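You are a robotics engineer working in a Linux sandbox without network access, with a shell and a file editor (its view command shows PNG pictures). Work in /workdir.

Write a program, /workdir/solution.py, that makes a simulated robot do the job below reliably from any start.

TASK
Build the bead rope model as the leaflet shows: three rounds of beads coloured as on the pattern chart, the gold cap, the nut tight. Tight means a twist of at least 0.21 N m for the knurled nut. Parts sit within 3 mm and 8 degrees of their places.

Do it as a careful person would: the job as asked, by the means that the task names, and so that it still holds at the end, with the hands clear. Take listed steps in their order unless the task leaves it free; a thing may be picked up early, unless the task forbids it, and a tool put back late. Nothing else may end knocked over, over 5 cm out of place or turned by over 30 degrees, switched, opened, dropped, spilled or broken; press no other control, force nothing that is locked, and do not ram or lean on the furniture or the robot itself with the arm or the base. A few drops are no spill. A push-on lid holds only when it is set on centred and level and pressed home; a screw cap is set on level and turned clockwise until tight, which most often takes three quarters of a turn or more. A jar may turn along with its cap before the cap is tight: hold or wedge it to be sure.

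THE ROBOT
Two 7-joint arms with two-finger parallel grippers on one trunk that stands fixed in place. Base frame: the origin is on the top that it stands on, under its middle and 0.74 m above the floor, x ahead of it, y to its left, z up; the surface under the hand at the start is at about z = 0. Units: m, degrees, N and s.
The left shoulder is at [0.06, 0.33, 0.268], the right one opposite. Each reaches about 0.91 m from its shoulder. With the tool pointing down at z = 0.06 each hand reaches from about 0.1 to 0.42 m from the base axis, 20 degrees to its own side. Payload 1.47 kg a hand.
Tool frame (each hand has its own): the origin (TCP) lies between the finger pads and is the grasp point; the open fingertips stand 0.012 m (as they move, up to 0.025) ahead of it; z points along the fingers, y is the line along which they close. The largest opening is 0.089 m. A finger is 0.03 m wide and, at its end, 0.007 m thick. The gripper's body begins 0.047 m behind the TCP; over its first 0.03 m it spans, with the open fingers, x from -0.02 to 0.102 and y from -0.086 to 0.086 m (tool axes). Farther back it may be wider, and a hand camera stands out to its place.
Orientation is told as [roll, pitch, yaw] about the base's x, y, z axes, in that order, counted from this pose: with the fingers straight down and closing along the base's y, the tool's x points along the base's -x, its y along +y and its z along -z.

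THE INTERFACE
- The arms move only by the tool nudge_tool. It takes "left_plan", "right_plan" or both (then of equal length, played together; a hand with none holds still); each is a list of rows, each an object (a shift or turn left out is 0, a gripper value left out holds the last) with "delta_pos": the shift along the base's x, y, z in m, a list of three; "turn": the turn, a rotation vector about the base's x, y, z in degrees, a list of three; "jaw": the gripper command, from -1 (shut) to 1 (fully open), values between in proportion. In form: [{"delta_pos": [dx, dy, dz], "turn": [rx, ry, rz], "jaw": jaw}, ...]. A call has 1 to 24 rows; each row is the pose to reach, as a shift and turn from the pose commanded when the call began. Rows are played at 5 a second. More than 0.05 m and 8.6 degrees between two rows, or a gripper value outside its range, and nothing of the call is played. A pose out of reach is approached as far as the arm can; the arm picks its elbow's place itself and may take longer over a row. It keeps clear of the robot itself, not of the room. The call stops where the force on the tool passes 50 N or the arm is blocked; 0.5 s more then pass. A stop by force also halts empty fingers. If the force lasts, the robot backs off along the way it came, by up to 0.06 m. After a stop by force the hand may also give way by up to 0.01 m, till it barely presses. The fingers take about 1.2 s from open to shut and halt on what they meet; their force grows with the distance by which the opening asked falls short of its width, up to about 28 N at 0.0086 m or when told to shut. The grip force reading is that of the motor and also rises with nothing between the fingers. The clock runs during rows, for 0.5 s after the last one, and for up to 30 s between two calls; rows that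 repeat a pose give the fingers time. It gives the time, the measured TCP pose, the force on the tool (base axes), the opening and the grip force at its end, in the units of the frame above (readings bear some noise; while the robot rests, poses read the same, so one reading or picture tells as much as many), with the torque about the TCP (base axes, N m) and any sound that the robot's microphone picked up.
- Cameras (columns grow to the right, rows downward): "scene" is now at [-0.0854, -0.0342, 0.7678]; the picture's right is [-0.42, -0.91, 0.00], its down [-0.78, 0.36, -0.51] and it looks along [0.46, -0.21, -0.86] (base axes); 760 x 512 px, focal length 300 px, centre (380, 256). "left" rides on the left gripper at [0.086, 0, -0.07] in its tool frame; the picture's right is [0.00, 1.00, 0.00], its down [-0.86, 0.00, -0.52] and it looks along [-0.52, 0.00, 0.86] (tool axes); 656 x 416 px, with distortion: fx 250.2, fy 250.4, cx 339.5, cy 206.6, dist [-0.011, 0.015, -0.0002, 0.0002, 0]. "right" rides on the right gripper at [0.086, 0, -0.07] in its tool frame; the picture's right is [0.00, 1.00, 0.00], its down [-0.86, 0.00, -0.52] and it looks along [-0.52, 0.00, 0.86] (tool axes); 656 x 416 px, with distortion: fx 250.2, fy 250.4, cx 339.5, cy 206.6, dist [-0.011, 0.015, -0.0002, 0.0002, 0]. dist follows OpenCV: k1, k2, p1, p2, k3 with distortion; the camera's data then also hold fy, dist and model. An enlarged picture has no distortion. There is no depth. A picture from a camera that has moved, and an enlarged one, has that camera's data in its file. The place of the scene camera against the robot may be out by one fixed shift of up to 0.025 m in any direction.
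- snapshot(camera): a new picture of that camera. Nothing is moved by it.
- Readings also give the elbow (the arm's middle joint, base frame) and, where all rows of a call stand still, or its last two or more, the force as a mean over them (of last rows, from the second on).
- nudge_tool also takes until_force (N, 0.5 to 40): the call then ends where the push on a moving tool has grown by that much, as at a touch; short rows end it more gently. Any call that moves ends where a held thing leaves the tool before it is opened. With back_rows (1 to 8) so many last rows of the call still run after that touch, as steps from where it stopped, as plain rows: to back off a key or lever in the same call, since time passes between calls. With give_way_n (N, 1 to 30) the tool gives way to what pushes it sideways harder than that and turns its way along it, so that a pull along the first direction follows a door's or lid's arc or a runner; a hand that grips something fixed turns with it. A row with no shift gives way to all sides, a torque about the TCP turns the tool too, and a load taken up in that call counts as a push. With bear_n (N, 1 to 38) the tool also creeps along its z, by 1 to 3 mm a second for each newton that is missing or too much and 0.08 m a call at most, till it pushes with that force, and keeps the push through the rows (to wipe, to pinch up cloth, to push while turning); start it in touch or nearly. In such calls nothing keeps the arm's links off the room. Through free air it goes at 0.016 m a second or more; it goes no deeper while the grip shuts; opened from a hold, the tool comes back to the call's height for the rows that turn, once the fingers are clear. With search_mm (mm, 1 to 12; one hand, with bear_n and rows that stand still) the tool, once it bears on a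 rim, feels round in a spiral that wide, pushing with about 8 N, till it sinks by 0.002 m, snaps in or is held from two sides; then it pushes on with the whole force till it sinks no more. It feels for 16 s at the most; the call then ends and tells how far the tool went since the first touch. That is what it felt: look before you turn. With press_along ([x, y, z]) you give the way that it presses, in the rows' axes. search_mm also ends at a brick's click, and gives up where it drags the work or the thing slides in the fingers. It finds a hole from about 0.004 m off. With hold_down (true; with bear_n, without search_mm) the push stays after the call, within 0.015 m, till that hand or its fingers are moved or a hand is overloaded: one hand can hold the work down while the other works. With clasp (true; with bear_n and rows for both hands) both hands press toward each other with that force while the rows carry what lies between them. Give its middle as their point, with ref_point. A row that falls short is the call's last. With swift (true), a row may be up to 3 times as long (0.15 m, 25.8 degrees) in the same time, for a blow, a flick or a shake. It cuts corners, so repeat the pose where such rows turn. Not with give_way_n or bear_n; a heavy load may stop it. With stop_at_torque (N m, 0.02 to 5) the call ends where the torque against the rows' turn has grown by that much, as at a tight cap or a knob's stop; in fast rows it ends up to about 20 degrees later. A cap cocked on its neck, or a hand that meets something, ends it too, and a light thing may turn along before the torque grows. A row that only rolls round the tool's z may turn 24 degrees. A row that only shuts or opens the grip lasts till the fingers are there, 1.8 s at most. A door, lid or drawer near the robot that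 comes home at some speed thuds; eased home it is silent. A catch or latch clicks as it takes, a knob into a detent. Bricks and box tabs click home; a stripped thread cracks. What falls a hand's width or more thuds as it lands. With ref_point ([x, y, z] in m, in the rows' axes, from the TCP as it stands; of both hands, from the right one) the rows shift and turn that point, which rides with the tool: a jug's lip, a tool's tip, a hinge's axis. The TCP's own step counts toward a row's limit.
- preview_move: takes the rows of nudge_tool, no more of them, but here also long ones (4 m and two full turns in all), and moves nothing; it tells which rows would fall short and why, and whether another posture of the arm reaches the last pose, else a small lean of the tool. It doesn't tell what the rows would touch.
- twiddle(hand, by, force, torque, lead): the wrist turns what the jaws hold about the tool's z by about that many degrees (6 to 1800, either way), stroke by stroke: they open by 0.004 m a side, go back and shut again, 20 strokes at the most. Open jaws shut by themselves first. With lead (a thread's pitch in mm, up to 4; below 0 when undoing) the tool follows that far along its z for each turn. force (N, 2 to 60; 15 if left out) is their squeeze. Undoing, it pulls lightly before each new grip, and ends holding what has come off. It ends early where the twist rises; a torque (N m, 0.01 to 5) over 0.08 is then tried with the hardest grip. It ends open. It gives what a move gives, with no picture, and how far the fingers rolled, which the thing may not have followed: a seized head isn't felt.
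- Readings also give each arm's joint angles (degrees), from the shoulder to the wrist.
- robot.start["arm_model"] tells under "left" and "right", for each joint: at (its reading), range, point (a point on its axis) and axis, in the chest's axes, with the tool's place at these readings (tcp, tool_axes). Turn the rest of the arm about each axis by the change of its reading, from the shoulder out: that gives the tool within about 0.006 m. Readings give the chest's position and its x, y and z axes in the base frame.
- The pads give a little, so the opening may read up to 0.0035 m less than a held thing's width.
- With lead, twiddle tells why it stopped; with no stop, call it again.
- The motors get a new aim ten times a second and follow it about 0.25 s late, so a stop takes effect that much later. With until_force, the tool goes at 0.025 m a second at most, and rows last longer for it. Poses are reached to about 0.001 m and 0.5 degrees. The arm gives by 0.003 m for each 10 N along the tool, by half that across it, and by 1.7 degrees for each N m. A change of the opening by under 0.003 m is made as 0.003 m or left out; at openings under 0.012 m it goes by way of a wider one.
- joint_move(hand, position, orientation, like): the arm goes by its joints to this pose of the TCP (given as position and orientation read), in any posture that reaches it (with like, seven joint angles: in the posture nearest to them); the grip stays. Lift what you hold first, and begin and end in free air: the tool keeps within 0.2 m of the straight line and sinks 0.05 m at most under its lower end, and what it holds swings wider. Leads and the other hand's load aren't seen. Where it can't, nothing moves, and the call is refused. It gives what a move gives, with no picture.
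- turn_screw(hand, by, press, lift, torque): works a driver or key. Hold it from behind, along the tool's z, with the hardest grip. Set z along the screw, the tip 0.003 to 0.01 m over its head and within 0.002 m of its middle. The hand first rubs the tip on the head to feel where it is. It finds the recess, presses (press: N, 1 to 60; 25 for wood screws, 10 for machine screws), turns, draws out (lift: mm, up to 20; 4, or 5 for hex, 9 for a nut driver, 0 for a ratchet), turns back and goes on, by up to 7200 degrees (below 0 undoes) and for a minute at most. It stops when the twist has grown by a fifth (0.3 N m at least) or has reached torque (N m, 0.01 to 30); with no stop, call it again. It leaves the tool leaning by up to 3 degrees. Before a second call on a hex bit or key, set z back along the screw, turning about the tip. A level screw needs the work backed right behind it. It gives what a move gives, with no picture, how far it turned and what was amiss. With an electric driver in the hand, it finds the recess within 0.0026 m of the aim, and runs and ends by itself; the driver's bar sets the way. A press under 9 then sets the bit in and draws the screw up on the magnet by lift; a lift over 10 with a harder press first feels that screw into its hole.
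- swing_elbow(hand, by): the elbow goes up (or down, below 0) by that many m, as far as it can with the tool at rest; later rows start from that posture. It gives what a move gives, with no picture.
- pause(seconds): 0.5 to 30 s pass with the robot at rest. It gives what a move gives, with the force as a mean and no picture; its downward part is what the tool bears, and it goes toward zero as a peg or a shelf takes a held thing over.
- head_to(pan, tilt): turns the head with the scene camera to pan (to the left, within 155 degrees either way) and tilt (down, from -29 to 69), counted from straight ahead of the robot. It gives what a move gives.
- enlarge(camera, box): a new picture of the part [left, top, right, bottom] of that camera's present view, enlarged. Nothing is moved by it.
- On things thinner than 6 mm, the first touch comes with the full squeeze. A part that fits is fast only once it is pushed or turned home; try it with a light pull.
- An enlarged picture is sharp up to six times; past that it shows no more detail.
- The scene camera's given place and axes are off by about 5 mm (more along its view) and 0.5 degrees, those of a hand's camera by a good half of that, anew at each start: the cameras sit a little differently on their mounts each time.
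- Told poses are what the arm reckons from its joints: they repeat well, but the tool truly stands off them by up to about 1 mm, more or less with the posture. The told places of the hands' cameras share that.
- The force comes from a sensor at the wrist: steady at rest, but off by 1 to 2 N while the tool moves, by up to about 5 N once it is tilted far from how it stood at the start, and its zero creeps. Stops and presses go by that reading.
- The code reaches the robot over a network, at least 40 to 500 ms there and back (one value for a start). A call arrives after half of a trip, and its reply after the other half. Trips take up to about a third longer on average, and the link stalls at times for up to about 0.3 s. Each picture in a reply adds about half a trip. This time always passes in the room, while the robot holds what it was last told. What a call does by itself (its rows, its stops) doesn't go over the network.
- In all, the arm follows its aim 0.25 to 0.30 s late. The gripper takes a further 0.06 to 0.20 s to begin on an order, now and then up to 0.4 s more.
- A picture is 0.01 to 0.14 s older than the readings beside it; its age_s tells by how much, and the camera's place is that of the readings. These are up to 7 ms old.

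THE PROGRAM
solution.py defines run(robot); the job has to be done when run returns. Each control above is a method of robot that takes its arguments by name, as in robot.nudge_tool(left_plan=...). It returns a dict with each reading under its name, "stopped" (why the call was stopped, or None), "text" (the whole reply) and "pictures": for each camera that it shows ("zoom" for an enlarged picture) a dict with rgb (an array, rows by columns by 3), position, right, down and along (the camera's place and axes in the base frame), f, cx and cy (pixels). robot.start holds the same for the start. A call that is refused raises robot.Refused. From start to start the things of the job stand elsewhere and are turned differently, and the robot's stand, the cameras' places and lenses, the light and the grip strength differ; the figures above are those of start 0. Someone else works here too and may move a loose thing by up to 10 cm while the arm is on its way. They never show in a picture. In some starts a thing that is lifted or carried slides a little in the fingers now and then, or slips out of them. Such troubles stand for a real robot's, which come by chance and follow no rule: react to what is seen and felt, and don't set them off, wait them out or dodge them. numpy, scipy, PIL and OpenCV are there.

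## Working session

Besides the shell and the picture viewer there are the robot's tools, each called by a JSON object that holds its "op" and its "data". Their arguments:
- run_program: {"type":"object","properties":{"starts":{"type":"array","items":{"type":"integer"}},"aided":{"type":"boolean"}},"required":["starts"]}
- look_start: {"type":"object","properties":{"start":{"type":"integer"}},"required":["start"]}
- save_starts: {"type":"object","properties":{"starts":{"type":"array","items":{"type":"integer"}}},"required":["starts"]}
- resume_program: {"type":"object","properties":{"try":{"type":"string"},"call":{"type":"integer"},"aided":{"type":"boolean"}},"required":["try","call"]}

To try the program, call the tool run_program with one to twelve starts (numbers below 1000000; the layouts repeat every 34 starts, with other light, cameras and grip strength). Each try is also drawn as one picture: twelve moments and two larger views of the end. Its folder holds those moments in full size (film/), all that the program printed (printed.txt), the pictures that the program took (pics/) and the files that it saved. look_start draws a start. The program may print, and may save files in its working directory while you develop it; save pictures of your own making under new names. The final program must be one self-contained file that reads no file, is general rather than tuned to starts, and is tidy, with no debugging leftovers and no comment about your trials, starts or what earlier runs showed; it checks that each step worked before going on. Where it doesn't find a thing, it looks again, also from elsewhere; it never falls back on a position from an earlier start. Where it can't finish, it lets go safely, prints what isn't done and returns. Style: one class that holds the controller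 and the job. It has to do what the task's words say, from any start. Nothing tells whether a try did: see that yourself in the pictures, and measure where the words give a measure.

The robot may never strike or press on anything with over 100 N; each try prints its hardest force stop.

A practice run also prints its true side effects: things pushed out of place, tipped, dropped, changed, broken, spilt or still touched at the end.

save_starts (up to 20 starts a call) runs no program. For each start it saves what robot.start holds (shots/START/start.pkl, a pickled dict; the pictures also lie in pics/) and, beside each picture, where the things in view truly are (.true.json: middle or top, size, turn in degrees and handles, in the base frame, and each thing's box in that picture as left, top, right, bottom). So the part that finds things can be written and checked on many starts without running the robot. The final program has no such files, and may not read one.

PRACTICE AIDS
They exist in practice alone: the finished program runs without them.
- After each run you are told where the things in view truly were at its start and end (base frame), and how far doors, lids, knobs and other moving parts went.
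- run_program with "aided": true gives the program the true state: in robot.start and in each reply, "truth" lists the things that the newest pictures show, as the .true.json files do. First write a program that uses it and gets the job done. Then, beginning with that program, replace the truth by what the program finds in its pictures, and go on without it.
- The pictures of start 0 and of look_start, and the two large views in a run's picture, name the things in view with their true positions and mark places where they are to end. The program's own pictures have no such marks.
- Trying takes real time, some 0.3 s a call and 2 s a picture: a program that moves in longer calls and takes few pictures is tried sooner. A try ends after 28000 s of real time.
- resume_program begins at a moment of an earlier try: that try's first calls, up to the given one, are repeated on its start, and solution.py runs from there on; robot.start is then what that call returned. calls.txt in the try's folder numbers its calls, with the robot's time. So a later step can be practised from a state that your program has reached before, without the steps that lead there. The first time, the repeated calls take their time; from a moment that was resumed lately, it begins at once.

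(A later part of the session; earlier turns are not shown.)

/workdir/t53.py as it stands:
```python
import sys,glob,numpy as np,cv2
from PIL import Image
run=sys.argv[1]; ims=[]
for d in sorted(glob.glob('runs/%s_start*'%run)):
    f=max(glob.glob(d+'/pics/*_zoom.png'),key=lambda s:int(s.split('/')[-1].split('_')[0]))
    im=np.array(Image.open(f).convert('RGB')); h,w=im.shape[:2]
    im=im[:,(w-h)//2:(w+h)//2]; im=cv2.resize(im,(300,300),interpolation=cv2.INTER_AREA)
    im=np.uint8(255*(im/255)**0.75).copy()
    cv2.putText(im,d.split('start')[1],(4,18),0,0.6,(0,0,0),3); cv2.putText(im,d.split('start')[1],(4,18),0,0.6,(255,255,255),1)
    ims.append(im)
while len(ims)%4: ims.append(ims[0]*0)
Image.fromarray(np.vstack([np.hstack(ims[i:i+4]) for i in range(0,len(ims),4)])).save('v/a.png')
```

```bash
cd /workdir && cat parts/00_head.py parts/10_motion.py
```

```text
"""Builds the bead rope model: three rounds of beads as on the chart, the gold cap and the nut.

The right hand does the work and is guided by its own camera. A pose is [x, y, z, yaw, pitch] of
the TCP (m, degrees); a positive pitch raises the hand's camera side.
"""
from functools import partial
from itertools import product
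from types import SimpleNamespace

import cv2
import numpy as np
from scipy.optimize import least_squares, minimize
from scipy.spatial import ConvexHull
from scipy.spatial.transform import Rotation

UP = np.array([0.0, 0.0, 1.0])
FINGERS_DOWN = np.diag([-1.0, 1.0, -1.0])

# The arms. A twist is the hand's yaw counted from its bearing as seen from the shoulder.
TWISTS = np.arange(20.0, 331.0, 10.0)
SHOULDER_HEIGHT, WRIST_BACK, WRIST_RANGE = 0.268, 0.247, (0.215, 0.70)
HOME, HOME_ANGLES = (0.52, -0.33, 0.36), [0, -3, 0, 99, 0, 85]
LEFT_PARKED = np.array([0.27, 0.17, 0.55, 20.0, 0.0])
LOOKOUTS = [(0.42, -0.27, 0.36), (0.28, -0.12, 0.36), (0.45, -0.48, 0.36)]
TRAVEL_HEIGHTS, FREE_RADIUS = (0.19, 0.24, 0.30, 0.36), 0.55
HOVER = np.array([0, 0, 0.06, 0, 0])
GRIP_OPENING, SPARE_OPENING, WIDEST_OPENING = 0.01, 0.015, 0.089

# The stand: a wooden disc with six pins round a rod. Shapes are solids of revolution, as (radius, height) pairs.
STAND_SHAPE = [(0.0677, 0.012), (0.0677, 0.02), (0.057, 0.028)]
STAND_RADIUS, STAND_FLOOR = 0.068, 0.026
PIN_RING, PIN_RADIUS, PIN_TOP = 0.033, 0.0025, 0.102
ROD_RADIUS, ROD_TOP = 0.003, 0.135
CAP_SEAT, NUT_SEAT, VIEW_HEIGHT = 0.092, 0.127, 0.2

# The nut: the hand's height and twists on it, the push (N) that keeps the stand from turning along, and torques (N m)
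# that exceed the 0.21 asked for by the sensor's noise and by a good margin.
NUT_GRIP, NUT_TWISTS, NUT_PRESS = 0.149, np.array([310, 285, 250]), 8
TIGHT_TORQUE, AMPLE_TORQUE = 0.225, 0.26

# The parts. A part's middle lies on its axis, at the height `middle` over its foot; it is gripped there, where it is
# `width` wide, with the fingertips `depth` lower. Its rings are the circles that show as edges on its top.
BEAD = SimpleNamespace(radius=0.0144, height=0.022, middle=0.011, width=0.0288, depth=0.0065,
                       shape=[(0.0144 - 0.0042 * abs(t) ** 2.7, 0.011 * (t + 1)) for t in np.linspace(-1, 1, 11)],
                       rings=[(0.0102, 0.0222), (0.0049, 0.0222)])
CAP = SimpleNamespace(radius=0.0405, height=0.035, middle=0.029, width=0.022, depth=0.006,
                      shape=[(0.0403, 0.001), (0.0405, 0.007), (0.038, 0.0158)],
                      rings=[(0.0379, 0.0158), (0.01, 0.0351), (0.0038, 0.0351)])
NUT = SimpleNamespace(radius=0.0153, height=0.026, middle=0.011, width=0.0306, depth=0.007,
                      shape=[(0.01, 0), (0.01465, 0.005), (0.015, 0.0161), (0.012, 0.0236), (0.006, 0.0258)], rings=[])
NUT_TILTS = (0, 52, 90, 122, 160, 180)
COLOURS = ("pink", "yellow", "teal")
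PARTS = dict(dict.fromkeys(COLOURS, BEAD), cap=CAP, nut=NUT)
HUES = {"pink": (-45, 0), "yellow": (31, 68), "teal": (160, 205), "wood": (8, 30)}
BLOB_HEIGHT = 0.012

# The two leaning boards. Marks are (across, up, half width, half height, brightness) of their drawings.
BOARD_LEAN, BOARD_HEIGHT, BOARD_DEPTH = np.radians(60), 0.30, 0.2
CHART_DOTS = np.array([[(0.0275 + 0.0303 * np.cos(k * np.pi / 3), 0.0536 + 0.0923 * row + 0.0303 * np.sin(k * np.pi / 3))
                        for k in range(6)] for row in range(3)])
BOARDS = {
    "chart": (0.17, [(u, v, 0.014, 0.014, 0.25) for u, v in CHART_DOTS.reshape(-1, 2)]
              + [(-0.055, v, 0.008, 0.015, 0.4) for v in CHART_DOTS[:, 0, 1] + 0.012]),
    "leaflet": (0.42, [(-0.153, 0.183, 0.043, 0.031, 0.15), (-0.051, 0.19, 0.043, 0.037, 0.4),
                       (0.052, 0.195, 0.04, 0.042, 0.4), (0.153, 0.197, 0.038, 0.044, 0.4),
                       (-0.152, 0.062, 0.036, 0.045, 0.4), (-0.051, 0.074, 0.018, 0.018, 0.15),
                       (-0.051, 0.015, 0.045, 0.03, 0.5), (0.052, 0.066, 0.044, 0.046, 0.15),
                       (0.154, 0.071, 0.046, 0.046, 0.15)]),
}


class BeadRope:
    """The controller and the job."""

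    def __init__(self, robot):
        self.robot, self.state = robot, dict(robot.start)
        self.arm = robot.start["arm_model"]["right"]
        self.shoulders = {hand: np.array(robot.start["arm_model"][hand]["point"][0][:2]) for hand in ("left", "right")}
        self.lenses = {hand: self.lens_of(robot.start["pictures"][hand], hand) for hand in ("left", "right")}
        self.mount = {hand: np.zeros(6) for hand in ("left", "right")}
        self.white, self.calibrated, self.stand_sure = {}, False, False
        self.boards, self.stand, self.things, self.visited = {}, None, [], []
        self.lookouts, self.not_found = list(LOOKOUTS), 0
        self.plan, self.filled = None, [0] * 6
        self.capped, self.nut_on, self.snug, self.torques = False, False, False, []
        self.held, self.grip_marks, self.tried_yaws = None, [], []

    # ------------------------------------------------------------------ moving

    def order(self, control, **arguments):
        reply = getattr(self.robot, control)(**arguments)
        self.state.update(reply)
        return reply

    def tool(self, hand="right"):
        """The measured place and axes of a hand's TCP."""
        turn = Rotation.from_euler("xyz", self.state[hand + "_orientation"], degrees=True)
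        return np.array(self.state[hand + "_position"], float), turn.as_matrix() @ FINGERS_DOWN

    def pose(self, hand="right"):
        _, pitch, yaw = self.state[hand + "_orientation"]
        return np.array([*self.state[hand + "_position"], yaw, pitch])

    def width(self, hand="right"):
        return self.state[hand + "_gripper_width"]

    @staticmethod
    def unit(degrees):
        angle = np.radians(degrees)
        return np.stack([np.cos(angle), np.sin(angle), np.zeros_like(angle)], -1)

    @staticmethod
    def axes_of(poses):
        return Rotation.from_euler("yz", np.asarray(poses)[..., [4, 3]], degrees=True).as_matrix() @ FINGERS_DOWN

    @staticmethod
    def raised(pose, height):
        return np.array([pose[0], pose[1], height, pose[3], pose[4]])

    @staticmethod
    def fingertip(width):
        """How far the fingertips stand ahead of the TCP at this opening."""
        return np.sqrt(0.055 ** 2 - (width / 2 - 0.009) ** 2) - 0.0299

    def bearing(self, place, hand="right"):
        dx, dy = np.moveaxis(np.asarray(place)[..., :2] - self.shoulders[hand], -1, 0)
        return np.degrees(np.arctan2(dy, dx))

    def polar_radius(self, place, hand="right"):
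        return np.linalg.norm(place[..., :2] - self.shoulders[hand], axis=-1)

    def polar(self, pose, hand="right"):
        """A pose as bearing, radius, height, twist and pitch about the shoulder.

        A twist near the wrist's stop is counted on the side on which the wrist now is.
        """
        bearing = self.bearing(pose, hand)
        least = 15 if self.state[hand + "_joint angles"][6] * (1 if hand == "right" else -1) < 0 else -25
        twist = (pose[3] - bearing - least) % 360 + least
        return np.array([bearing, self.polar_radius(pose, hand), pose[2], twist, pose[4]])

    def from_polar(self, polar, hand="right"):
        bearing, radius, height, twist, pitch = polar
        return np.array([*(self.shoulders[hand] + radius * self.unit(bearing)[:2]), height, bearing + twist, pitch])

    def workable(self, poses):
        """Those of the poses that have the wrist within its range, and don't point so far outward that it flips."""
        fingers = self.axes_of(poses)[:, :, 2]
        wrists, outward = poses[:, :3] - WRIST_BACK * fingers, (fingers * self.unit(self.bearing(poses))).sum(1)
        radius, twist = self.polar_radius(wrists), (poses[:, 3] - self.bearing(poses)) % 360
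        return poses[(radius > WRIST_RANGE[0]) & (np.hypot(radius, wrists[:, 2] - SHOULDER_HEIGHT) < WRIST_RANGE[1])
                     & (twist > TWISTS[0] - 5) & (twist < TWISTS[-1] + 5) & (outward < np.clip(radius, 0.35, 0.6))]

    def drawn_in(self, pose):
        """The pose, moved along its bearing and tilted back to where the hand can swing and turn freely."""
        polar = self.polar(pose)
        polar[4] = np.clip(polar[4], -20, 20)
        polar[1] = np.clip(polar[1], 0.27, np.sqrt(WRIST_RANGE[1] ** 2 - (pose[2] + WRIST_BACK - SHOULDER_HEIGHT) ** 2) - 0.02)
        return self.from_polar(polar)

    def path(self, ways, hand="right", step=0.04, turn=8.0):
        """Poses from the present one through the given ones, on arcs about the shoulder and within the wrist's range."""
        poses, start = [], self.polar(self.pose(hand), hand)
        for way in ways:
            end = self.polar(way, hand)
            bearing, radius, height, twist, pitch = end - start
            length = np.linalg.norm([np.radians(bearing) * max(start[1], end[1]), radius, height])
            count = int(np.ceil(max(length / step, np.hypot(bearing + twist, pitch) / turn, 1)))
            poses += [self.from_polar(polar, hand) for polar in np.linspace(start, end, count + 1)[1:]]
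            start = end
        return np.array(poses)

    def rows(self, poses, hand="right", opening=None):
        place, axes = self.tool(hand)
        turns = Rotation.from_matrix(self.axes_of(poses) @ axes.T).as_rotvec(degrees=True)
        jaw = {} if opening is None else {"jaw": self.jaw(opening)}
        return [{"delta_pos": (pose[:3] - place).tolist(), "turn": turn.tolist(), **jaw} for pose, turn in zip(poses, turns)]

    @staticmethod
    def jaw(opening):
        return float(np.clip(opening / 0.0445 - 1, -1, 1))

    def go(self, *ways, hand="right", opening=None, step=0.04, **options):
        """Moves through the poses; gives the reason why it was stopped, or None."""
        poses = self.path(ways, hand, step)
        for part in np.array_split(poses, int(np.ceil(len(poses) / 22))):
            stopped = self.order("nudge_tool", **{hand + "_plan": self.rows(part, hand, opening)}, **options)["stopped"]
            if stopped:
                return stopped
        return None

    def arm_points(self, angles):
        """The TCP and a point on each of the tool's axes, at these joint angles of the right arm."""
        points = self.arm["tcp"] + 0.2 * np.vstack([np.zeros(3), self.arm["tool_axes"]])
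        for point, axis, change in list(zip(self.arm["point"], self.arm["axis"], angles - np.array(self.arm["at"])))[::-1]:
            points = point + Rotation.from_rotvec(np.multiply(axis, change), degrees=True).apply(points - point)
        return points

    def right_posture(self):
        """With the tool at rest, turns the upper arm back till the elbow is over the line from shoulder to hand."""
        angles = np.array(self.state["right_joint angles"], float)
        place, orientation, wanted = self.state["right_position"], self.state["right_orientation"], self.arm_points(angles)
        if abs(angles[2]) < 18:
            return
        for third in np.linspace(angles[2], 0, int(abs(angles[2]) / 22) + 2)[1:]:
            others = least_squares(lambda rest: (self.arm_points(np.insert(rest, 2, third)) - wanted).ravel(),
                                   np.delete(angles, 2))
            angles = np.insert(others.x, 2, third)
            low, high = np.transpose(self.arm["range"])
            if others.cost > 1e-6 or (angles < low).any() or (angles > high).any():
                return
            try:
                self.order("joint_move", hand="right", position=place, orientation=orientation, like=angles.tolist())
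            except self.robot.Refused:
                return

    def is_wound_up(self):
        """Tells whether the right arm's wrist has flipped over or its upper arm has turned far aside."""
        angles = self.state["right_joint angles"]
        return angles[5] < 0 or abs(angles[2]) > 60

    def unwind(self):
        """Brings the right arm back to its plain posture, high over the desk."""
        twist = np.clip(self.polar(self.pose())[3], TWISTS[0], TWISTS[-1])
        self.go(self.drawn_in(self.pose()), self.drawn_in(self.raised(self.pose(), HOME[2])), np.array([*HOME, twist, 0]))
        self.order("joint_move", hand="right", position=list(HOME), orientation=[0, 0, (twist + 180) % 360 - 180],
                   like=[*HOME_ANGLES, 180 - twist])

    def settle(self, pose):
        """Goes to a pose close by, exactly."""
        for _ in range(4):
            stopped = self.go(pose, pose, step=0.01)
            if stopped or np.linalg.norm(self.pose()[:2] - pose[:2]) < 0.00035:
                return stopped
        return None

    def set_opening(self, opening, hand="right"):
        self.order("nudge_tool", **{hand + "_plan": [{"jaw": self.jaw(opening)}] * 2})

    def in_reach(self, ways, hand="right"):
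        poses = self.path(ways, hand, step=0.15, turn=35)
        return "every row is in reach" in self.robot.preview_move(**{hand + "_plan": self.rows(poses, hand)})["text"]

    # ------------------------------------------------------------------ keeping clear

    @classmethod
    def solid(cls, shape, count=60):
        """Points on the circles of a solid of revolution."""
        circle = cls.unit(np.arange(count) * 360 / count)
        return np.concatenate([radius * circle + height * UP for radius, height in shape])

    @staticmethod
    def balls(points, radius):
        points = np.reshape(points, (-1, 3))
        return np.column_stack([points, np.full(len(points), radius)])

    def pin_foot(self, pin):
        """Where a pin stands on the desk's plane; no pin means the centre rod."""
        middle = self.stand * [1, 1, 0]
        return middle if pin is None else middle + PIN_RING * self.unit(self.stand[2] + 60.0 * pin)

    def bead_seat(self, pin, level):
        return self.pin_foot(pin) + UP * (STAND_FLOOR + (level + 0.5) * BEAD.height)

    def stand_balls(self):
        """Balls (x, y, z, radius) that cover the stand and what is on it."""
        middle = self.pin_foot(None)
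        balls = [self.balls(middle + self.solid([(0.056, 0.016)], 24), 0.014)]
        for pin, top, radius in [(pin, PIN_TOP, PIN_RADIUS) for pin in range(6)] + [(None, ROD_TOP, ROD_RADIUS)]:
            balls.append(self.balls(self.pin_foot(pin) + np.arange(top - radius, STAND_FLOOR, -0.004)[:, None] * UP, radius))
        balls.append(self.balls([self.bead_seat(pin, level) for pin in range(6) for level in range(self.filled[pin])],
                                BEAD.radius))
        if self.capped:
            balls.append(self.balls(middle + self.solid([(CAP.radius - 0.008, 0.102)], 18), 0.009))
        if self.nut_on:
            balls.append(self.balls(middle + (NUT_SEAT + NUT.radius) * UP, NUT.radius))
        return np.vstack(balls)

    def robot_balls(self):
        """Balls that cover the right arm's column and the mast: its round foot, the plate over that and its pole."""
        heights = np.arange(0, 0.3, 0.02)[:, None] * UP
        foot = self.solid([(0.047, z) for z in (0.003, 0.018, 0.033)] + [(0.037, z) for z in (0.048, 0.063)], 36)
        plate = list(product(np.linspace(-0.085, 0.065, 16), (-0.018, 0.018), (0.085, 0.097)))
        return np.vstack([self.balls(np.append(self.shoulders["right"], 0) + heights, 0.062),
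                          self.balls(foot, 0.003), self.balls(plate, 0.01), self.balls(heights + 0.1 * UP, 0.022)])

    def board_balls(self, name):
        """Balls that cover a board: its face, closely near the desk, and the two sides of its prop."""
        def face(half, count, heights):
            return self.board_points(self.boards[name], np.array(list(product(np.linspace(-half, half, count), heights))))

        half, back = BOARDS[name][0] / 2, self.unit(self.boards[name][2] + 90)
        sides = face(half - 0.008, 2, np.linspace(0, BOARD_HEIGHT, 12))
        depths = (BOARD_DEPTH - 0.6 * sides[:, 2:]) * np.linspace(0.2, 1, 8)
        return np.vstack([self.balls(face(half, int(half / 0.004), np.arange(0, 0.05, 0.004)), 0.002),
                          self.balls(face(half - 0.005, int(half / 0.01), np.linspace(0.06, BOARD_HEIGHT, 21)), 0.008),
                          self.balls(sides[:, None] + depths[..., None] * back, 0.008)])

    def room_balls(self):
        """Balls that cover the robot, the boards and, far from the arm, a fence round the part of the desk known to be free."""
        balls = [self.robot_balls()]
        known = [self.shoulders["right"], np.zeros(2)] + [thing.place[:2] for thing in self.things] + self.visited
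        if self.stand is not None:
            known += list(self.stand_points()[:, :2])
        for name in self.boards:
            balls.append(self.board_balls(name))
            known += list(self.board_corners(name)[:, :2])
        corners = (np.array(known)[:, None] + 0.125 * self.unit(np.arange(0, 360, 15.0))[:, :2]).reshape(-1, 2)
        corners = corners[ConvexHull(corners).vertices]
        fence = np.concatenate([np.linspace(a, b, int(np.linalg.norm(b - a) / 0.03) + 1, endpoint=False)
                                for a, b in zip(corners, np.roll(corners, -1, 0))])
        fence = fence[self.polar_radius(fence) > FREE_RADIUS]
        balls += [self.balls(np.column_stack([fence, np.full(len(fence), z)]), 0.04) for z in np.arange(0.02, 0.45, 0.06)]
        return np.vstack(balls)

    def obstacles(self, but=None):
        balls = [self.room_balls()] + ([] if self.stand is None else [self.stand_balls()])
        for thing in self.things:
            foot = thing.place * [1, 1, 0]
            if thing.kind == "cap":
                balls.append(self.balls(foot + self.solid([(CAP.radius - 0.007, 0.007)], 18), 0.008))
            if thing is not but:
                balls.append(self.balls(foot + UP * PARTS[thing.kind].middle, PARTS[thing.kind].width / 2 + 0.001))
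        return np.vstack(balls)

    def clearance(self, poses, opening, balls, load=False):
        """For each pose, the least distance between the hand and the balls."""
        face, tip = opening / 2, self.fingertip(opening)
        boxes = [(-0.016, 0.016, face, face + 0.008 + 0.41 * back, tip - back - 0.005, tip - back)
                 for back in np.arange(0, 0.04, 0.005)]
        boxes += [(-0.019, 0.019, 0.01, face + 0.022, tip - 0.05, tip - 0.04),
                  (-0.02, 0.02, 0.01, face + 0.042, -0.09, tip - 0.05),
                  (-0.02, 0.02, -0.05, 0.05, -0.077, -0.047), (-0.04, 0.04, -0.055, 0.055, -0.17, -0.077),
                  (-0.046, 0.046, -0.046, 0.046, -0.3, -0.17), (0.0, 0.11, -0.02, 0.02, -0.13, -0.055)]
        if load:
            radius = PARTS[self.held.kind].radius
            x, _, z = self.held.middle
            boxes.append((x - radius, x + radius, -radius, radius, z, z + PARTS[self.held.kind].middle))
        low, high = np.array(boxes)[:, ::2], np.array(boxes)[:, 1::2]
        gaps = []
        for pose in poses:
            axes = self.axes_of(pose)
            local = (balls[:, :3] - pose[:3]) @ axes
            near = (np.hypot(local[:, 0], local[:, 1]) < 0.14 + balls[:, 3]) & (local[:, 2] < 0.08 + balls[:, 3])
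            local = local[near, None]
            local[..., 1] = np.abs(local[..., 1])
            outside = np.linalg.norm(np.maximum(np.maximum(low - local, local - high), 0), axis=2)
            gaps.append((outside - balls[near, 3:]).min(initial=0.025))
        return np.array(gaps)

    def route(self, goal, opening):
        """Two raised poses that lead to the goal over everything on the desk, as low as is safe; None if there are none."""
        def gates(pose, height):
            polar = self.polar(self.drawn_in(self.raised(pose, max(height, pose[2]))))
            shifts = [(0, 0), (15, 0), (30, 0)] if polar[0] > 55 else [(0, 0), (5, 0), (0, 0.6 * (polar[1] - 0.35))]
            return [self.from_polar(polar - [aside, inward, 0, 0, 0]) for aside, inward in shifts]

        start, balls, load = self.pose(), self.obstacles(), self.held is not None
        needed = min(0.012, self.clearance(np.array([start, goal]), opening, balls, load).min() - 0.003)
        best, least = None, min(needed, 0.005)
        for height in TRAVEL_HEIGHTS:
            for ways in product(gates(start, height), gates(goal, height)):
                gap = self.clearance(self.path([*ways, goal], step=0.02), opening, balls, load).min()
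                if gap > needed:
                    return ways
                if gap > least:
                    best, least = ways, gap
        return best
```

```bash
cd /workdir && cat parts/30_map.py; cat mk.sh; cat parts/90_dev.py parts/91_run.py
```

```text
    # ------------------------------------------------------------------ knowing where things are

    def still_needed(self, kind):
        """How many parts of this kind should lie on the desk."""
        if kind in COLOURS:
            count = sum(self.plan[level][pin] == kind for pin in range(6) for level in range(self.filled[pin], 3))
        else:
            count = not (self.capped if kind == "cap" else self.nut_on)
        return count - (self.held is not None and self.held.kind == kind)

    def of_kind(self, kind):
        return [thing for thing in self.things if thing.kind == kind]

    def missing(self):
        """Of how many loose parts the place isn't known."""
        return sum(max(self.still_needed(kind) - len(self.of_kind(kind)), 0) for kind in PARTS)

    def sweep(self, lookout):
        """Pictures taken all round from above this place."""
        twists = np.linspace(25, 325, 6)[::1 if self.polar(self.pose())[3] < 175 else -1]
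        poses = [np.array([*lookout, self.bearing(lookout) + twist, 0]) for twist in twists]
        opening = None if self.held else WIDEST_OPENING
        if self.boards:
            self.travel(poses[0])
        views = []
        for pose in poses:
            self.must(not self.go(pose, opening=opening), "the hand was stopped while looking round")
            views.append(self.look())
        return views

    def list_things(self, views):
        groups = self.agreed([blob for view in views for blob in self.detect(view)], 0.02)
        self.things = [thing for kind in PARTS
                       for thing in [g for g in groups if g.kind == kind and g.votes > 1][:self.still_needed(kind)]]
        self.visited += [thing.place[:2] for thing in self.things]

    def look_round(self, views=()):
        """Looks for the stand and the loose parts from one place after another, till all are found."""
        views = list(views)
        if views:
            self.list_things(views)
        over = [self.drawn_in(np.array([x, y, TRAVEL_HEIGHTS[2], 0, 0]))[:3] for x, y, _ in [self.stand, *self.boards.values()]]
        for lookout in [LOOKOUTS[0], over[0], *LOOKOUTS[1:], *over[1:]]:
            if self.missing() or not views:
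                views += self.sweep(lookout)
                self.follow_stand(views[-6:])
                self.list_things(views)
        self.not_found = self.missing()

    def follow_stand(self, views):
        """Takes up the stand's new place if these pictures show that it was moved."""
        place = self.spot_stand(views)
        if place is not None and np.linalg.norm(place - self.stand[:2]) > 0.02:
            self.stand[:2], self.stand_sure = place, False

    def notice(self):
        """Takes a picture and brings the places of the things near the hand up to date."""
        def near(thing, reach):
            return np.linalg.norm(thing.place[:2] - view.tool[0][:2]) < reach

        def gone(thing):
            pixels = self.project(view, thing.place + self.solid([(0.8 * PARTS[thing.kind].radius, 0)], 12))
            return (near(thing, 0.12) and self.unmasked(view, pixels, blind, 10).all()
                    and self.sample(np.float32(masks[thing.kind][-1]), pixels).mean() < 0.2)

        view = self.look()
        if view.tool[0][2] > ROD_TOP:
            self.follow_stand([view])
        sightings = [seen for seen in self.detect(view) if near(seen, 0.2)]
        blind, masks, kept = self.blind_mask(view), self.masks(view), []
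        self.paint(view, blind, self.stand_points())
        for thing in self.things:
            same = [seen for seen in sightings if seen.kind == thing.kind and np.linalg.norm(seen.place - thing.place) < 0.02]
            if same:
                thing.place = same[0].place
                sightings = [seen for seen in sightings if seen is not same[0]]
            if same or not gone(thing):
                kept.append(thing)
        self.things = kept
        for seen in sightings:
            if seen.kind in COLOURS or len(self.of_kind(seen.kind)) < self.still_needed(seen.kind):
                self.things.append(seen)

    def forget(self, thing):
        self.things = [other for other in self.things if other is not thing]

    def stand_points(self):
        return self.pin_foot(None) + self.solid([(STAND_RADIUS + 0.01, 0.015), (PIN_RING, PIN_TOP), (0.005, ROD_TOP)], 16)

    def above_stand(self, twist):
        """Goes above the stand, follows it if it was moved, and gives a close picture of it."""
        for _ in range(6):
            self.travel(np.array([*self.stand[:2], VIEW_HEIGHT, self.bearing(self.stand) + twist, 0]))
            place = self.spot_stand([self.look()])
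            if place is None:
                self.follow_stand(self.sweep(LOOKOUTS[0]))
                twist += 50 * np.sign(175 - twist)
                continue
            shift = np.linalg.norm(place - self.stand[:2])
            if shift > 0.009 or not self.stand_sure:
                self.stand[:2], self.stand_sure = place, False
            if shift < 0.015:
                return self.look_closely(self.stand_points())
        raise RuntimeError("the stand wasn't found")

    def track_stand(self, view):
        """Refines the stand's pose in a close view; tells whether the stand is still where it was."""
        stand = self.fit_stand(view, self.stand, turned=False)
        unmoved = stand is not None and np.linalg.norm(stand[:2] - self.stand[:2]) < 0.003
        self.stand, self.stand_sure = stand if unmoved else self.stand, self.stand_sure and unmoved
        return unmoved

    def colour_share(self, view, kind, middle):
        """The share of the upper side of an upright part at this place that shows the part's colour."""
        radius, top = PARTS[kind].radius, PARTS[kind].shape[-1][1] - PARTS[kind].middle
        points = middle + self.solid([(0.55 * radius, top), (0.8 * radius, top - 0.005)], 16)
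        hsv = self.sample(view.hsv, self.project(view, points))
        if kind == "nut":
            return np.mean(~self.tinted(hsv, "yellow") & (hsv[:, 2] < 0.6 * np.percentile(view.hsv[..., 2], 75)))
        return np.mean(self.tinted(hsv, "yellow" if kind == "cap" else kind))

    def measure_stand(self):
        """Finds the stand anew, from two sides that agree; the beads on it tell which pin is which."""
        def match(heading):
            self.stand = np.append(pose[:2], heading)
            return sum(self.colour_share(view, self.plan[count - 1][pin], self.bead_seat(pin, count - 1))
                       for pin, count in enumerate(self.filled) if count)

        before, poses, twist = self.stand.copy(), [], self.polar(self.pose())[3]
        for twist in sorted(np.arange(45, 330, 55), key=lambda other: abs(other - twist)):
            view = self.above_stand(twist)
            pose = self.fit_stand(view, np.append(self.stand[:2], before[2]))
            if pose is None:
                continue
            pose[2] = max(pose[2] + np.arange(-180, 180, 60), key=lambda other: match(other) - abs(other - before[2]) / 600)
            self.stand = pose.copy()
            for other in poses:
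                if (np.abs(pose - other) < [0.002, 0.002, 2.5 if min(self.filled) < 3 else 360]).all():
                    pose = (pose + other) / 2
                    self.stand, self.stand_sure = before if (np.abs(pose - before) < [0.001, 0.001, 1]).all() else pose, True
                    self.things = [thing for thing in self.things if np.linalg.norm(thing.place[:2] - pose[:2]) > STAND_RADIUS]
                    return
            poses.append(pose)
        raise RuntimeError("the stand couldn't be measured")

    def calibrate(self):
        """Measures how the camera sits on the hand, and the stand's pose, from four sides of the stand."""
        for attempt in range(4):
            views, guesses = [], []
            for twist in (np.arange(40, 311, 90) - 5 * attempt)[::1 if self.polar(self.pose())[3] < 175 else -1]:
                views.append(self.above_stand(twist))
                guesses.append(self.fit_stand(views[-1], self.stand))
            if all(guess is not None for guess in guesses) and np.ptp(guesses, axis=0)[:2].max() < 0.025:
                result = self.fit_mount(views, guesses)
                if result is not None:
                    (self.mount["right"], self.stand), self.calibrated, self.stand_sure = result, True, True
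                    return
        raise RuntimeError("the stand couldn't be measured")

    def study_chart(self, views):
        """Reads the chart from close in front of it."""
        dots = self.board_points(self.boards["chart"], CHART_DOTS.reshape(-1, 2))
        close = []
        for distance, side in ((0.15, 0), (0.18, -0.08), (0.2, 0.08)):
            place = (self.boards["chart"] * [1, 1, 0] + 0.39 * UP - distance * self.unit(self.boards["chart"][2] + 90)
                     + side * self.unit(self.boards["chart"][2]))
            poses = np.array([self.drawn_in(np.array([*place, self.bearing(place) + twist, 0])) for twist in TWISTS])
            sights = [self.view_from((pose[:3], self.axes_of(pose)), self.width()) for pose in poses]
            hidden = [(~self.unmasked(sight, self.project(sight, dots), sight.fingers, 15)).sum()
                      + np.linalg.norm(self.project(sight, dots) - sight.centre, axis=1).mean() / sight.f for sight in sights]
            self.travel(poses[np.argmin(hidden)])
            close.append(self.look_closely(self.board_corners("chart")[:4]))
            pose = self.find_board("chart", views + close)
            self.boards["chart"] = self.boards["chart"] if pose is None else pose
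            self.plan = self.read_chart(close)
            if self.plan is not None:
                return
        raise RuntimeError("the chart couldn't be read")

    def survey(self):
        """Finds the boards, the stand and the parts, and reads the chart."""
        self.must(not self.go(LEFT_PARKED, hand="left"), "the left hand was stopped on its way aside")
        views, place, self.stand = [], None, None
        lookouts, self.lookouts = self.lookouts, self.lookouts[1:] + self.lookouts[:1]
        for lookout in lookouts:
            views += self.sweep(lookout)
            boards = {name: self.find_board(name, views) for name in BOARDS}
            if all(pose is not None for pose in boards.values()):
                self.boards = boards
                place = self.spot_stand(views)
            if place is not None:
                break
        self.must(place is not None, "the leaflet, the chart or the stand wasn't found")
        self.stand = np.append(place, 0)
        self.calibrate()
        pose = self.find_board("leaflet", views)
        self.boards["leaflet"] = self.boards["leaflet"] if pose is None else pose
        self.study_chart(views)
        self.stand[2] -= 60 * np.round((self.stand[2] - self.boards["chart"][2]) / 60)
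        self.look_round(views)

#!/bin/bash
cd /workdir
if [ "$1" = final ]; then cat parts/[0-8]*.py > solution.py; else cat parts/[0-8]*.py parts/90_dev.py parts/${1:-91_run.py} > solution.py; fi
python3 -m pyflakes solution.py 2>/dev/null; python3 -c "import ast;ast.parse(open('solution.py').read())"; wc -l solution.py


# ---------------- development tail
import pickle, time, traceback, copy
np.set_printoptions(precision=4, suppress=True, linewidth=200)
T0 = time.time()
class Cut(Exception): pass
class Dev(BeadRope):
    n = 0
    truth = None
    quiet = ()
    def log(self, *a):
        print('%6.1f' % self.state['time_s'], *a)
    def memory(self):
        return {k: copy.deepcopy(v) for k, v in self.__dict__.items() if k not in ('robot', 'state')}
    def order(self, control, **kw):
        r = super().order(control, **kw)
        if control == 'twiddle' or r.get('stopped') or r.get('sound') or 'short' in r['text'] or 'heard' in r['text'] or 'sound' in r['text']:
            self.log('REPLY', control, str(r.get('stopped'))[:90], r.get('sound'), '|', ' / '.join(l for l in r['text'].split('\n') if not l.startswith(('left_', 'right_j', 'right_e', 'right_o', 'right_f', 'stopped in', 'right joints', 'chest', 'time_s', 'head', 'truth')))[:600])
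        return r
    def make_view(self, picture, hand='right'):
        self.n += 1
        st = {k: v for k, v in self.state.items() if k not in ('pictures', 'arm_model', 'text', 'truth')}
        pickle.dump((picture, st, self.truth, self.memory()), open('p%03d.pkl' % self.n, 'wb'))
        v = super().make_view(picture, hand); v.n = self.n
        return v
    def true(self, name, near):
        c = [t for t in self.truth or [] if name in t['name']]
        if not c: return None
        t = min(c, key=lambda t: np.linalg.norm(np.array(t['centre']) - near))
        return np.array(t['centre']), t['yaw'], t['tilt']

class Spy:
    def __init__(self, robot):
        self._r = robot; self.start = robot.start; self.Refused = robot.Refused; self.job = None; self.count = 0
    def __getattr__(self, name):
        f = getattr(self._r, name)
        def g(**kw):
            if self.count > 2200 or time.time() - T0 > 2400: raise Cut('dev limit')
            r = f(**kw); self.count += 1
            if name in ('snapshot', 'enlarge'): self.job.truth = r.get('truth')
            return r
        return g

def wrap(name, show):
    f = getattr(BeadRope, name)
    def g(self, *a, **kw):
        r = f(self, *a, **kw)
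        s = show(self, r, *a, **kw)
        if s is not None: self.log('c%d p%d' % (self.robot.count, self.n), name, s)
        return r
    setattr(Dev, name, g)
R = lambda x, k=1: None if x is None else np.round(np.asarray(x, float) * k, 1).tolist()

LOG = open('log.txt', 'w')
_print = print
def print(*a, **k):
    _print(*a, file=LOG, flush=True)
    if a and (str(a[0]).startswith(('Trying', 'Not done', 'The bead')) or 'END' in a): _print(*a)
wrap('calibrate', lambda s, r: (R(s.mount['right'][:3], 1e3), R(np.degrees(s.mount['right'][3:])), s.stand))
wrap('survey', lambda s, r: ([''.join(c[0] for c in x) for x in s.plan], s.stand, s.boards, len(s.things)))
wrap('plan_grip', lambda s, r, *a: 'NONE' if r is None else (r[0].kind, R(r[0].place[:2], 1e3), R(s.polar(r[1])[3:]), [round(float(w[2]), 2) for w in r[2]], a[1]))
wrap('take', lambda s, r, *a: (s.width(), s.held and R(s.held.middle, 1e3)))
wrap('fit_resting', lambda s, r, v, t: 'NONE' if r is None else (round(float(getattr(r, 'share', 0) or r.match), 2), R((r.middle - t.place)[:2], 1e3), R(r.axis)))
wrap('in_reach', lambda s, r, w: None if r else (R(s.polar(w[-1])[[0,3,4]]), R(s.polar(w[-1])[1],1e3)))
def fh(s, r, v):
    p, A = s.tool(); t = s.true(s.held.kind, p + A @ s.held.middle)
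    out = ['NONE'] if r is None else [round(r.share, 2), R(r.middle, 1e3), R(np.degrees(r.axis[:2]))]
    if t and np.linalg.norm(t[0] - p) < 0.04: out += ['true', R((t[0] - p) @ A, 1e3), t[2]]
    return out
wrap('fit_held', fh)
wrap('fit_stand', lambda s, r, *a, **k: 'NONE' if r is None else R(r, [1e3, 1e3, 1]))
wrap('lower', lambda s, r, pin, yaw, h, f: (pin, R([h, r], 1e3), s.state['right_wrist_force']))
def sa(s, r, kind, middle, view):
    fit = s.fit_part(view, kind, middle, UP, np.eye(3)[[0, 1, 2, 0, 1]], [0.001, 0.001, 0.001, 2, 2], (6, 3, 2))
    return bool(r), kind, round(fit.share, 2), R(fit.middle - middle, 1e3), R(np.degrees(fit.axis[:2]))
wrap('seen_at', sa)
wrap('turn_nut', lambda s, r, d, z: (round(r, 2), R(s.pose()[:3] - s.pin_foot(None), 1e3), R(s.polar(s.pose())[3]), s.state['right_wrist_force'], s.width(), int(time.time() - T0)))
wrap('grip_nut', lambda s, r, *a: (R(s.pose()[:3] - s.pin_foot(None), 1e3), r['right_wrist_force'], r['right_ft_torque'], s.state['right_wrist_force'], s.width(), int(time.time() - T0)))
wrap('right_posture', lambda s, r: None if abs(s.state['right_joint angles'][2]) < 18 else ('LEFT', s.state['right_joint angles']))
wrap('confirm', lambda s, r, t: (r, s.filled))
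for name in ('look_round', 'measure_stand', 'put_down', 'recover', 'unwind'): wrap(name, lambda s, r, *a: (len(s.things), R(s.stand, [1e3, 1e3, 1])))
def run(robot):
    spy = Spy(robot); job = spy.job = Dev(spy)
    try:
        job.build()
        job.finish()
    except Exception:
        print('Trying CRASH', traceback.format_exc(limit=-3))
    pickle.dump(job.memory(), open('end.mem', 'wb')); job.log('END', int(time.time() - T0), 's real, calls', spy.count, job.filled, job.capped, job.nut_on, job.is_tight(), R(job.torques, 100))
```

```bash
cd /workdir && rm -f v/a.png; python3 t53.py 044; ls runs | tail -30
```

```text
042_start20408
042_start20409
042_start20410
042_start20411
043_start20412
043_start20413
043_start20414
043_start20415
043_start20416
043_start20417
043_start20418
043_start20419
043_start20420
043_start20421
043_start20422
043_start20423
044_start20424
044_start20425
044_start20426
044_start20427
044_start20428
044_start20429
044_start20430
044_start20431
044_start20432
044_start20433
044_start20466
044_start20500
045_start20426
045_start20428
```

View /workdir/v/a.png

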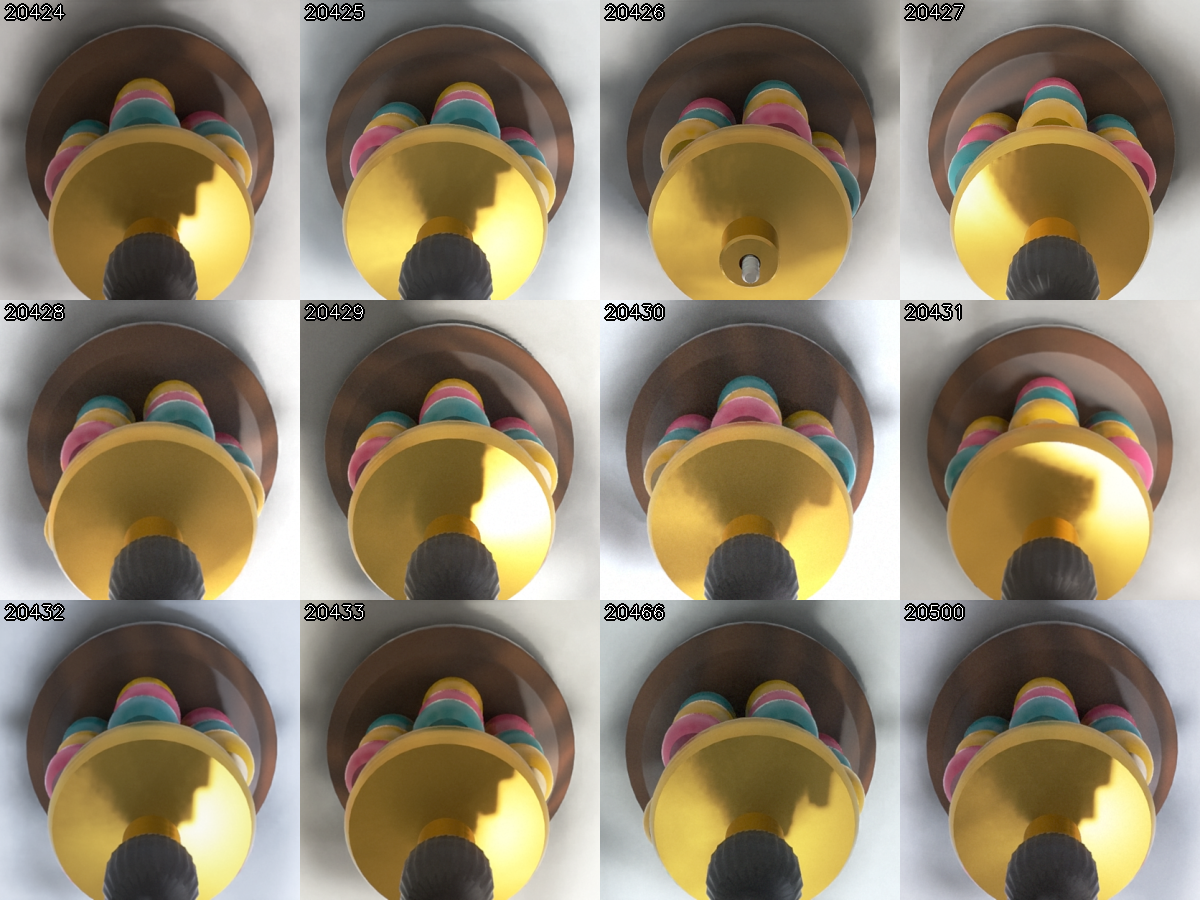

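```bash
cd /workdir && tail -60 runs/045_start20428/log.txt | cut -c1-260; cat parts/95_nut.py; cat mkres.py
```

```text
1063.7 REPLY nudge_tool stopped in row 18 (right hand): the force on the tool changed by as much as was asked; the None | right_position: [0.4046, -0.1484, 0.1395] / right_wrist_force: [-0.1, -0.1, 0.9] / right_gripper_width: 0.022
1063.7 c733 p140 lower (None, [88.0, 92.5], [-0.1, -0.1, 0.9])
1068.3 c737 p141 fit_stand [404.1, -147.3, -45.2]
1068.3 c737 p141 seen_at (True, 'cap', 0.79, [-0.1, 0.3, 0.2], [-0.9, 0.3])
1068.3 c737 p141 confirm (True, [3, 3, 3, 3, 3, 3])
1068.3 c737 p141 plan_grip ('nut', [439.4, -312.4], [180.0, 0.0], [0.2, 0.19], 0.0)
1077.4 c745 p144 fit_resting (0.34, [-5.6, -1.9], [0.0, 0.0, 1.0])
1085.4 c749 p144 take (0.0293, [0.1, 0.0, 17.4])
1093.1 c754 p145 fit_held [0.97, [-0.6, 0.1, 17.1], [0.9, -0.0]]
1093.1 c754 p145 fit_stand [403.8, -147.0, -45.2]
1102.7 c762 p146 fit_held [0.97, [-0.6, 0.1, 17.0], [0.5, -0.0]]
1102.7 c762 p146 fit_stand [403.9, -147.3, -45.2]
1110.1 REPLY nudge_tool stopped in row 4 (right hand): the force on the tool changed by as much as was asked; the  None | right_position: [0.4036, -0.1472, 0.1625] / right_wrist_force: [-0.1, -0.4, 0.9] / right_gripper_width: 0.0293
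1110.1 c767 p146 lower (None, [124.0, 134.4], [-0.1, -0.4, 0.9])
1118.1 c771 p146 right_posture ('LEFT', [15.9, 0.3, -21.1, 123.2, 0.7, 56.2, -0.8])
1123.9 REPLY nudge_tool stopped in row 12 (right hand): the force on the tool changed by as much as was asked; the None | right_position: [0.5184, -0.3695, 0.0288] / right_wrist_force: [-0.4, 0.4, 1.2] / right_gripper_width: 0.0293
1126.8 c776 p146 put_down (1, [403.9, -147.3, -45.2])
1126.8 c776 p146 plan_grip ('nut', [518.0, -369.5], [180.0, 0.0], [0.19, 0.19], 0.0)
1129.8 c778 p146 right_posture ('LEFT', [14.8, 0.3, -19.8, 123.4, 0.3, 55.9, -0.4])
1132.3 c780 p146 right_posture ('LEFT', [14.7, 0.4, -19.8, 123.0, 0.5, 56.7, -0.5])
1136.5 c786 p149 fit_resting (0.37, [-5.2, -0.9], [0.0, 0.0, 1.0])
1144.4 c790 p149 take (0.0293, [0.3, 0.0, 17.3])
1147.3 c792 p149 right_posture ('LEFT', [13.6, 0.5, -18.6, 123.0, 0.3, 56.4, 0.1])
1153.7 c796 p150 fit_held [0.97, [-0.2, 0.1, 16.7], [1.0, 0.4]]
1153.7 c796 p150 fit_stand [403.8, -147.1, -45.2]
1159.9 c801 p151 fit_held [0.83, [-0.2, 0.1, 16.7], [0.6, 0.5]]
1159.9 c801 p151 fit_stand [403.8, -147.4, -45.2]
1163.4 REPLY nudge_tool stopped in row 5 (right hand): the force on the tool changed by as much as was asked; the  None | right_position: [0.4039, -0.1491, 0.1594] / right_wrist_force: [1.0, -0.6, -1.6] / right_gripper_width: 0.0293
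1163.4 c803 p151 lower (None, [124.0, 131.7], [1.0, -0.6, -1.6])
1167.8 c804 p151 turn_nut (0.01, [-1.8, -1.3, 159.1], 180.0, [-3.7, -8.0, 7.2], 0.0288, 483)
1172.7 c808 p152 fit_stand [403.7, -147.0, -45.2]
1172.7 c808 p152 seen_at (True, 'nut', 0.46, [-0.6, -0.7, 0.4], [0.7, 0.2])
1172.7 c808 p152 confirm (True, [3, 3, 3, 3, 3, 3])
1180.9 c813 p153 fit_stand [403.7, -146.4, -45.2]
1192.5 c821 p153 grip_nut ([-0.6, -1.3, 149.9], [0.2, 0.3, 0.1], [-0.06, 0.03, 0.0], [-1.4, -2.3, 1.3], 0.0295, 499)
1260.7 REPLY twiddle None None | right_position: [0.4036, -0.1483, 0.1452] / right_wrist_force: [0.0, -0.4, -0.5] / right_mean force: [0.29, -0.13, -0.72] / right_gripper_width: 0.0445 / fingers rolled: 1190.0 / strokes: 7
1267.3 c828 p154 fit_stand [404.2, -147.1, -45.2]
1267.3 c828 p154 seen_at (True, 'nut', 0.82, [-1.0, -0.8, -0.5], [-0.7, 0.7])
1267.3 c828 p154 confirm (True, [3, 3, 3, 3, 3, 3])
1283.1 c836 p155 fit_stand [404.1, -146.8, -45.2]
1292.0 c841 p155 grip_nut ([-0.7, -1.0, 149.1], [0.0, -0.3, -0.2], [0.02, 0.0, 0.01], [-1.1, -2.8, 1.4], 0.0288, 712)
1352.4 REPLY twiddle the twist at the wrist rose to the torque asked for None | right_position: [0.4032, -0.1481, 0.1462] / right_wrist_force: [-0.2, 0.4, -0.5] / right_mean force: [-0.12, 0.19, -0.46] / right_gripper_width: 0.044 / fingers rolled: 856.0 / str
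1356.5 c846 p156 fit_stand [404.1, -147.0, -45.2]
1356.5 c846 p156 seen_at (True, 'nut', 0.79, [-0.6, -0.6, 1.1], [-0.2, -0.2])
1356.5 c846 p156 confirm (True, [3, 3, 3, 3, 3, 3])
1363.9 c851 p157 fit_stand [404.0, -146.5, -45.2]
1376.3 c859 p157 grip_nut ([-0.7, -1.2, 149.0], [-0.2, -0.1, 0.0], [0.01, -0.01, 0.01], [-2.7, -4.2, 1.9], 0.0295, 829)
1378.2 c860 p157 turn_nut (0.18, [-0.7, -1.3, 148.9], 285.3, [-2.1, -4.6, 6.7], 0.0295, 833)
1380.0 c861 p157 turn_nut (0.08, [-0.7, -0.6, 148.3], 260.1, [-2.4, -3.9, 6.0], 0.0293, 836)
1381.9 c862 p157 turn_nut (0.29, [-0.2, 0.1, 148.0], 235.4, [-1.5, -1.5, 6.8], 0.0288, 839)
1383.7 c863 p157 turn_nut (0.44, [0.2, 0.2, 147.6], 210.6, [0.6, -2.6, 8.4], 0.0293, 843)
1385.6 c864 p157 turn_nut (0.19, [1.1, 0.0, 146.5], 185.2, [1.0, -2.1, 7.6], 0.0295, 846)
1387.5 c865 p157 turn_nut (0.2, [0.9, -1.4, 144.5], 160.5, [0.8, -2.0, 6.9], 0.0295, 850)
1389.4 c866 p157 turn_nut (0.36, [-0.5, -1.6, 143.0], 135.9, [0.0, -1.4, 6.5], 0.0295, 853)
1394.3 c870 p158 fit_stand [404.1, -147.3, -45.2]
1394.3 c870 p158 seen_at (True, 'nut', 0.66, [-0.6, -0.3, 0.5], [0.3, 0.6])
1394.3 c870 p158 confirm (True, [3, 3, 3, 3, 3, 3])
1397.7 c873 p159 recover (0, [404.1, -147.3, -45.2])
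The bead rope model is built and its nut is tight: it bore 0.44 N m.
1399.7 END 858 s real, calls 874 [3, 3, 3, 3, 3, 3] True True True [18.0, 8.0, 29.0, 44.0, 19.0, 20.0, 36.0]

LOG = open('log.txt', 'w')
_print = print
def print(*a, **k):
    _print(*a, file=LOG, flush=True)
    if a and (str(a[0]).startswith(('Trying', 'Not done', 'The bead')) or 'END' in a): _print(*a)
wrap('calibrate', lambda s, r: (R(s.mount['right'][:3], 1e3), R(np.degrees(s.mount['right'][3:])), s.stand))
wrap('survey', lambda s, r: ([''.join(c[0] for c in x) for x in s.plan], s.stand, s.boards, len(s.things)))
wrap('plan_grip', lambda s, r, *a: 'NONE' if r is None else (r[0].kind, R(r[0].place[:2], 1e3), R(s.polar(r[1])[3:]), [round(float(w[2]), 2) for w in r[2]], a[1]))
wrap('take', lambda s, r, *a: (s.width(), s.held and R(s.held.middle, 1e3)))
wrap('fit_resting', lambda s, r, v, t: 'NONE' if r is None else (round(float(getattr(r, 'share', 0) or r.match), 2), R((r.middle - t.place)[:2], 1e3), R(r.axis)))
wrap('in_reach', lambda s, r, w: None if r else (R(s.polar(w[-1])[[0,3,4]]), R(s.polar(w[-1])[1],1e3)))
def fh(s, r, v):
    p, A = s.tool(); t = s.true(s.held.kind, p + A @ s.held.middle)
    out = ['NONE'] if r is None else [round(r.share, 2), R(r.middle, 1e3), R(np.degrees(r.axis[:2]))]
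    if t and np.linalg.norm(t[0] - p) < 0.04: out += ['true', R((t[0] - p) @ A, 1e3), t[2]]
    return out
wrap('fit_held', fh)
wrap('fit_stand', lambda s, r, *a, **k: 'NONE' if r is None else R(r, [1e3, 1e3, 1]))
wrap('lower', lambda s, r, pin, yaw, h, f: (pin, R([h, r], 1e3), s.state['right_wrist_force']))
def sa(s, r, kind, middle, view):
    fit = s.fit_part(view, kind, middle, UP, np.eye(3)[[0, 1, 2, 0, 1]], [0.001, 0.001, 0.001, 2, 2], (6, 3, 2))
    return bool(r), kind, round(fit.share, 2), R(fit.middle - middle, 1e3), R(np.degrees(fit.axis[:2]))
wrap('seen_at', sa)
wrap('turn_nut', lambda s, r, d, z: (round(r, 2), R(s.pose()[:3] - s.pin_foot(None), 1e3), R(s.polar(s.pose())[3]), s.state['right_wrist_force'], s.width(), int(time.time() - T0)))
wrap('grip_nut', lambda s, r, *a: (R(s.pose()[:3] - s.pin_foot(None), 1e3), r['right_wrist_force'], r['right_ft_torque'], s.state['right_wrist_force'], s.width(), int(time.time() - T0)))
wrap('right_posture', lambda s, r: None if abs(s.state['right_joint angles'][2]) < 18 else ('LEFT', s.state['right_joint angles']))
wrap('confirm', lambda s, r, t: (r, s.filled))
for name in ('look_round', 'measure_stand', 'put_down', 'recover', 'unwind'): wrap(name, lambda s, r, *a: (len(s.things), R(s.stand, [1e3, 1e3, 1])))
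wrap('plan_rest', lambda s, r: (R(r[:3], 1e3), R(s.polar(r)[3:]), R(s.upright_pitch(s.held)), R(s.held.axis, 10)))

def run(robot):
    spy = Spy(robot); job = spy.job = Dev(spy)
    rng = np.random.default_rng(int(abs(robot.start['right_position'][0]) * 1e6))
    def drop():
        self = job; balls = self.obstacles()
        for _ in range(200):
            spot = self.pin_foot(None) + rng.uniform(0.085, 0.2) * self.unit(rng.uniform(0, 360))
            if self.clearance([np.array([spot[0], spot[1], 0.03, 0, 0])], 0.089, self.room_balls())[0] < 0.024: continue
            if min([1] + [np.linalg.norm(t.place[:2] - spot[:2]) for t in self.things]) < 0.05 or self.polar_radius(spot) > 0.5: continue
            pose = np.array([spot[0], spot[1], 0.19, self.bearing(spot) + rng.uniform(30, 120), rng.uniform(5, 25)])
            if len(self.workable(pose[None])) and self.clearance([pose], 0.05, balls)[0] > 0.02 and self.route(pose, 0.05) is not None: break
        self.travel(pose); self.set_opening(0.05); self.set_opening(GRIP_OPENING); self.go(pose * [1, 1, 1, 1, 0]); self.recover()
    try:
        job.persist(job.survey, lambda: job.plan is not None, tries=3)
        for k in range(5):
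            got = []; n0 = spy.count
            def put():
                if job.line_up(None, job.bearing(job.stand) + 270):
                    z = job.lower(None, job.bearing(job.stand) + 270, ROD_TOP - 0.001, 3)
                    got.append(z); job.move(job.raised(job.pose(), VIEW_HEIGHT), step=0.02)
            ok = job.persist(partial(job.add, 'nut', None, put, lambda: None), lambda: bool(got), tries=14)
            print('Trying RESULT', k, ok, R(got, 1e3), spy.count - n0)
            if not ok or k == 4: break
            drop()
    except Exception:
        print('Trying CRASH', traceback.format_exc(limit=-3))
# mkres.py run start picture|end tailfile : solution.py that takes up the memory saved with that picture
import sys,pickle,base64,zlib,glob
run,start,n,tail=sys.argv[1:5]
d='/workdir/runs/%03d_start%d'%(int(run),int(start))
if n=='end':
    mem=pickle.load(open(d+'/end.mem','rb')); st=pickle.load(open(sorted(glob.glob(d+'/p*.pkl'))[-1],'rb'))[1]
else: _,st,_,mem=pickle.load(open(d+'/p%03d.pkl'%int(n),'rb'))
blob=base64.b64encode(zlib.compress(pickle.dumps((mem,st)))).decode()
src=''.join(open(f).read() for f in sorted(glob.glob('parts/[0-8]*.py')))+open('parts/90_dev.py').read()+open('parts/91_run.py').read().split('def run(robot)')[0]
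src+='''
import base64, zlib
def run(robot):
    spy = Spy(robot); s = spy.job = Dev.__new__(Dev); mem, st = pickle.loads(zlib.decompress(base64.b64decode(%r)))
    mem.pop('n', None); s.__dict__.update(mem); s.__dict__.setdefault('failed_grips', []); s.__dict__.setdefault('arm', robot.start['arm_model']['right']); s.robot = spy; s.state = st; s.order('pause', seconds=0.5)
    try:
        trial(s)
    except Exception:
        traceback.print_exc(limit=-3, file=__import__('sys').stdout)
    pickle.dump(s.memory(), open('end.mem', 'wb')); s.log('END calls', spy.count, s.filled)
'''%blob+open(tail).read()
open('solution.py','w').write(src)
```

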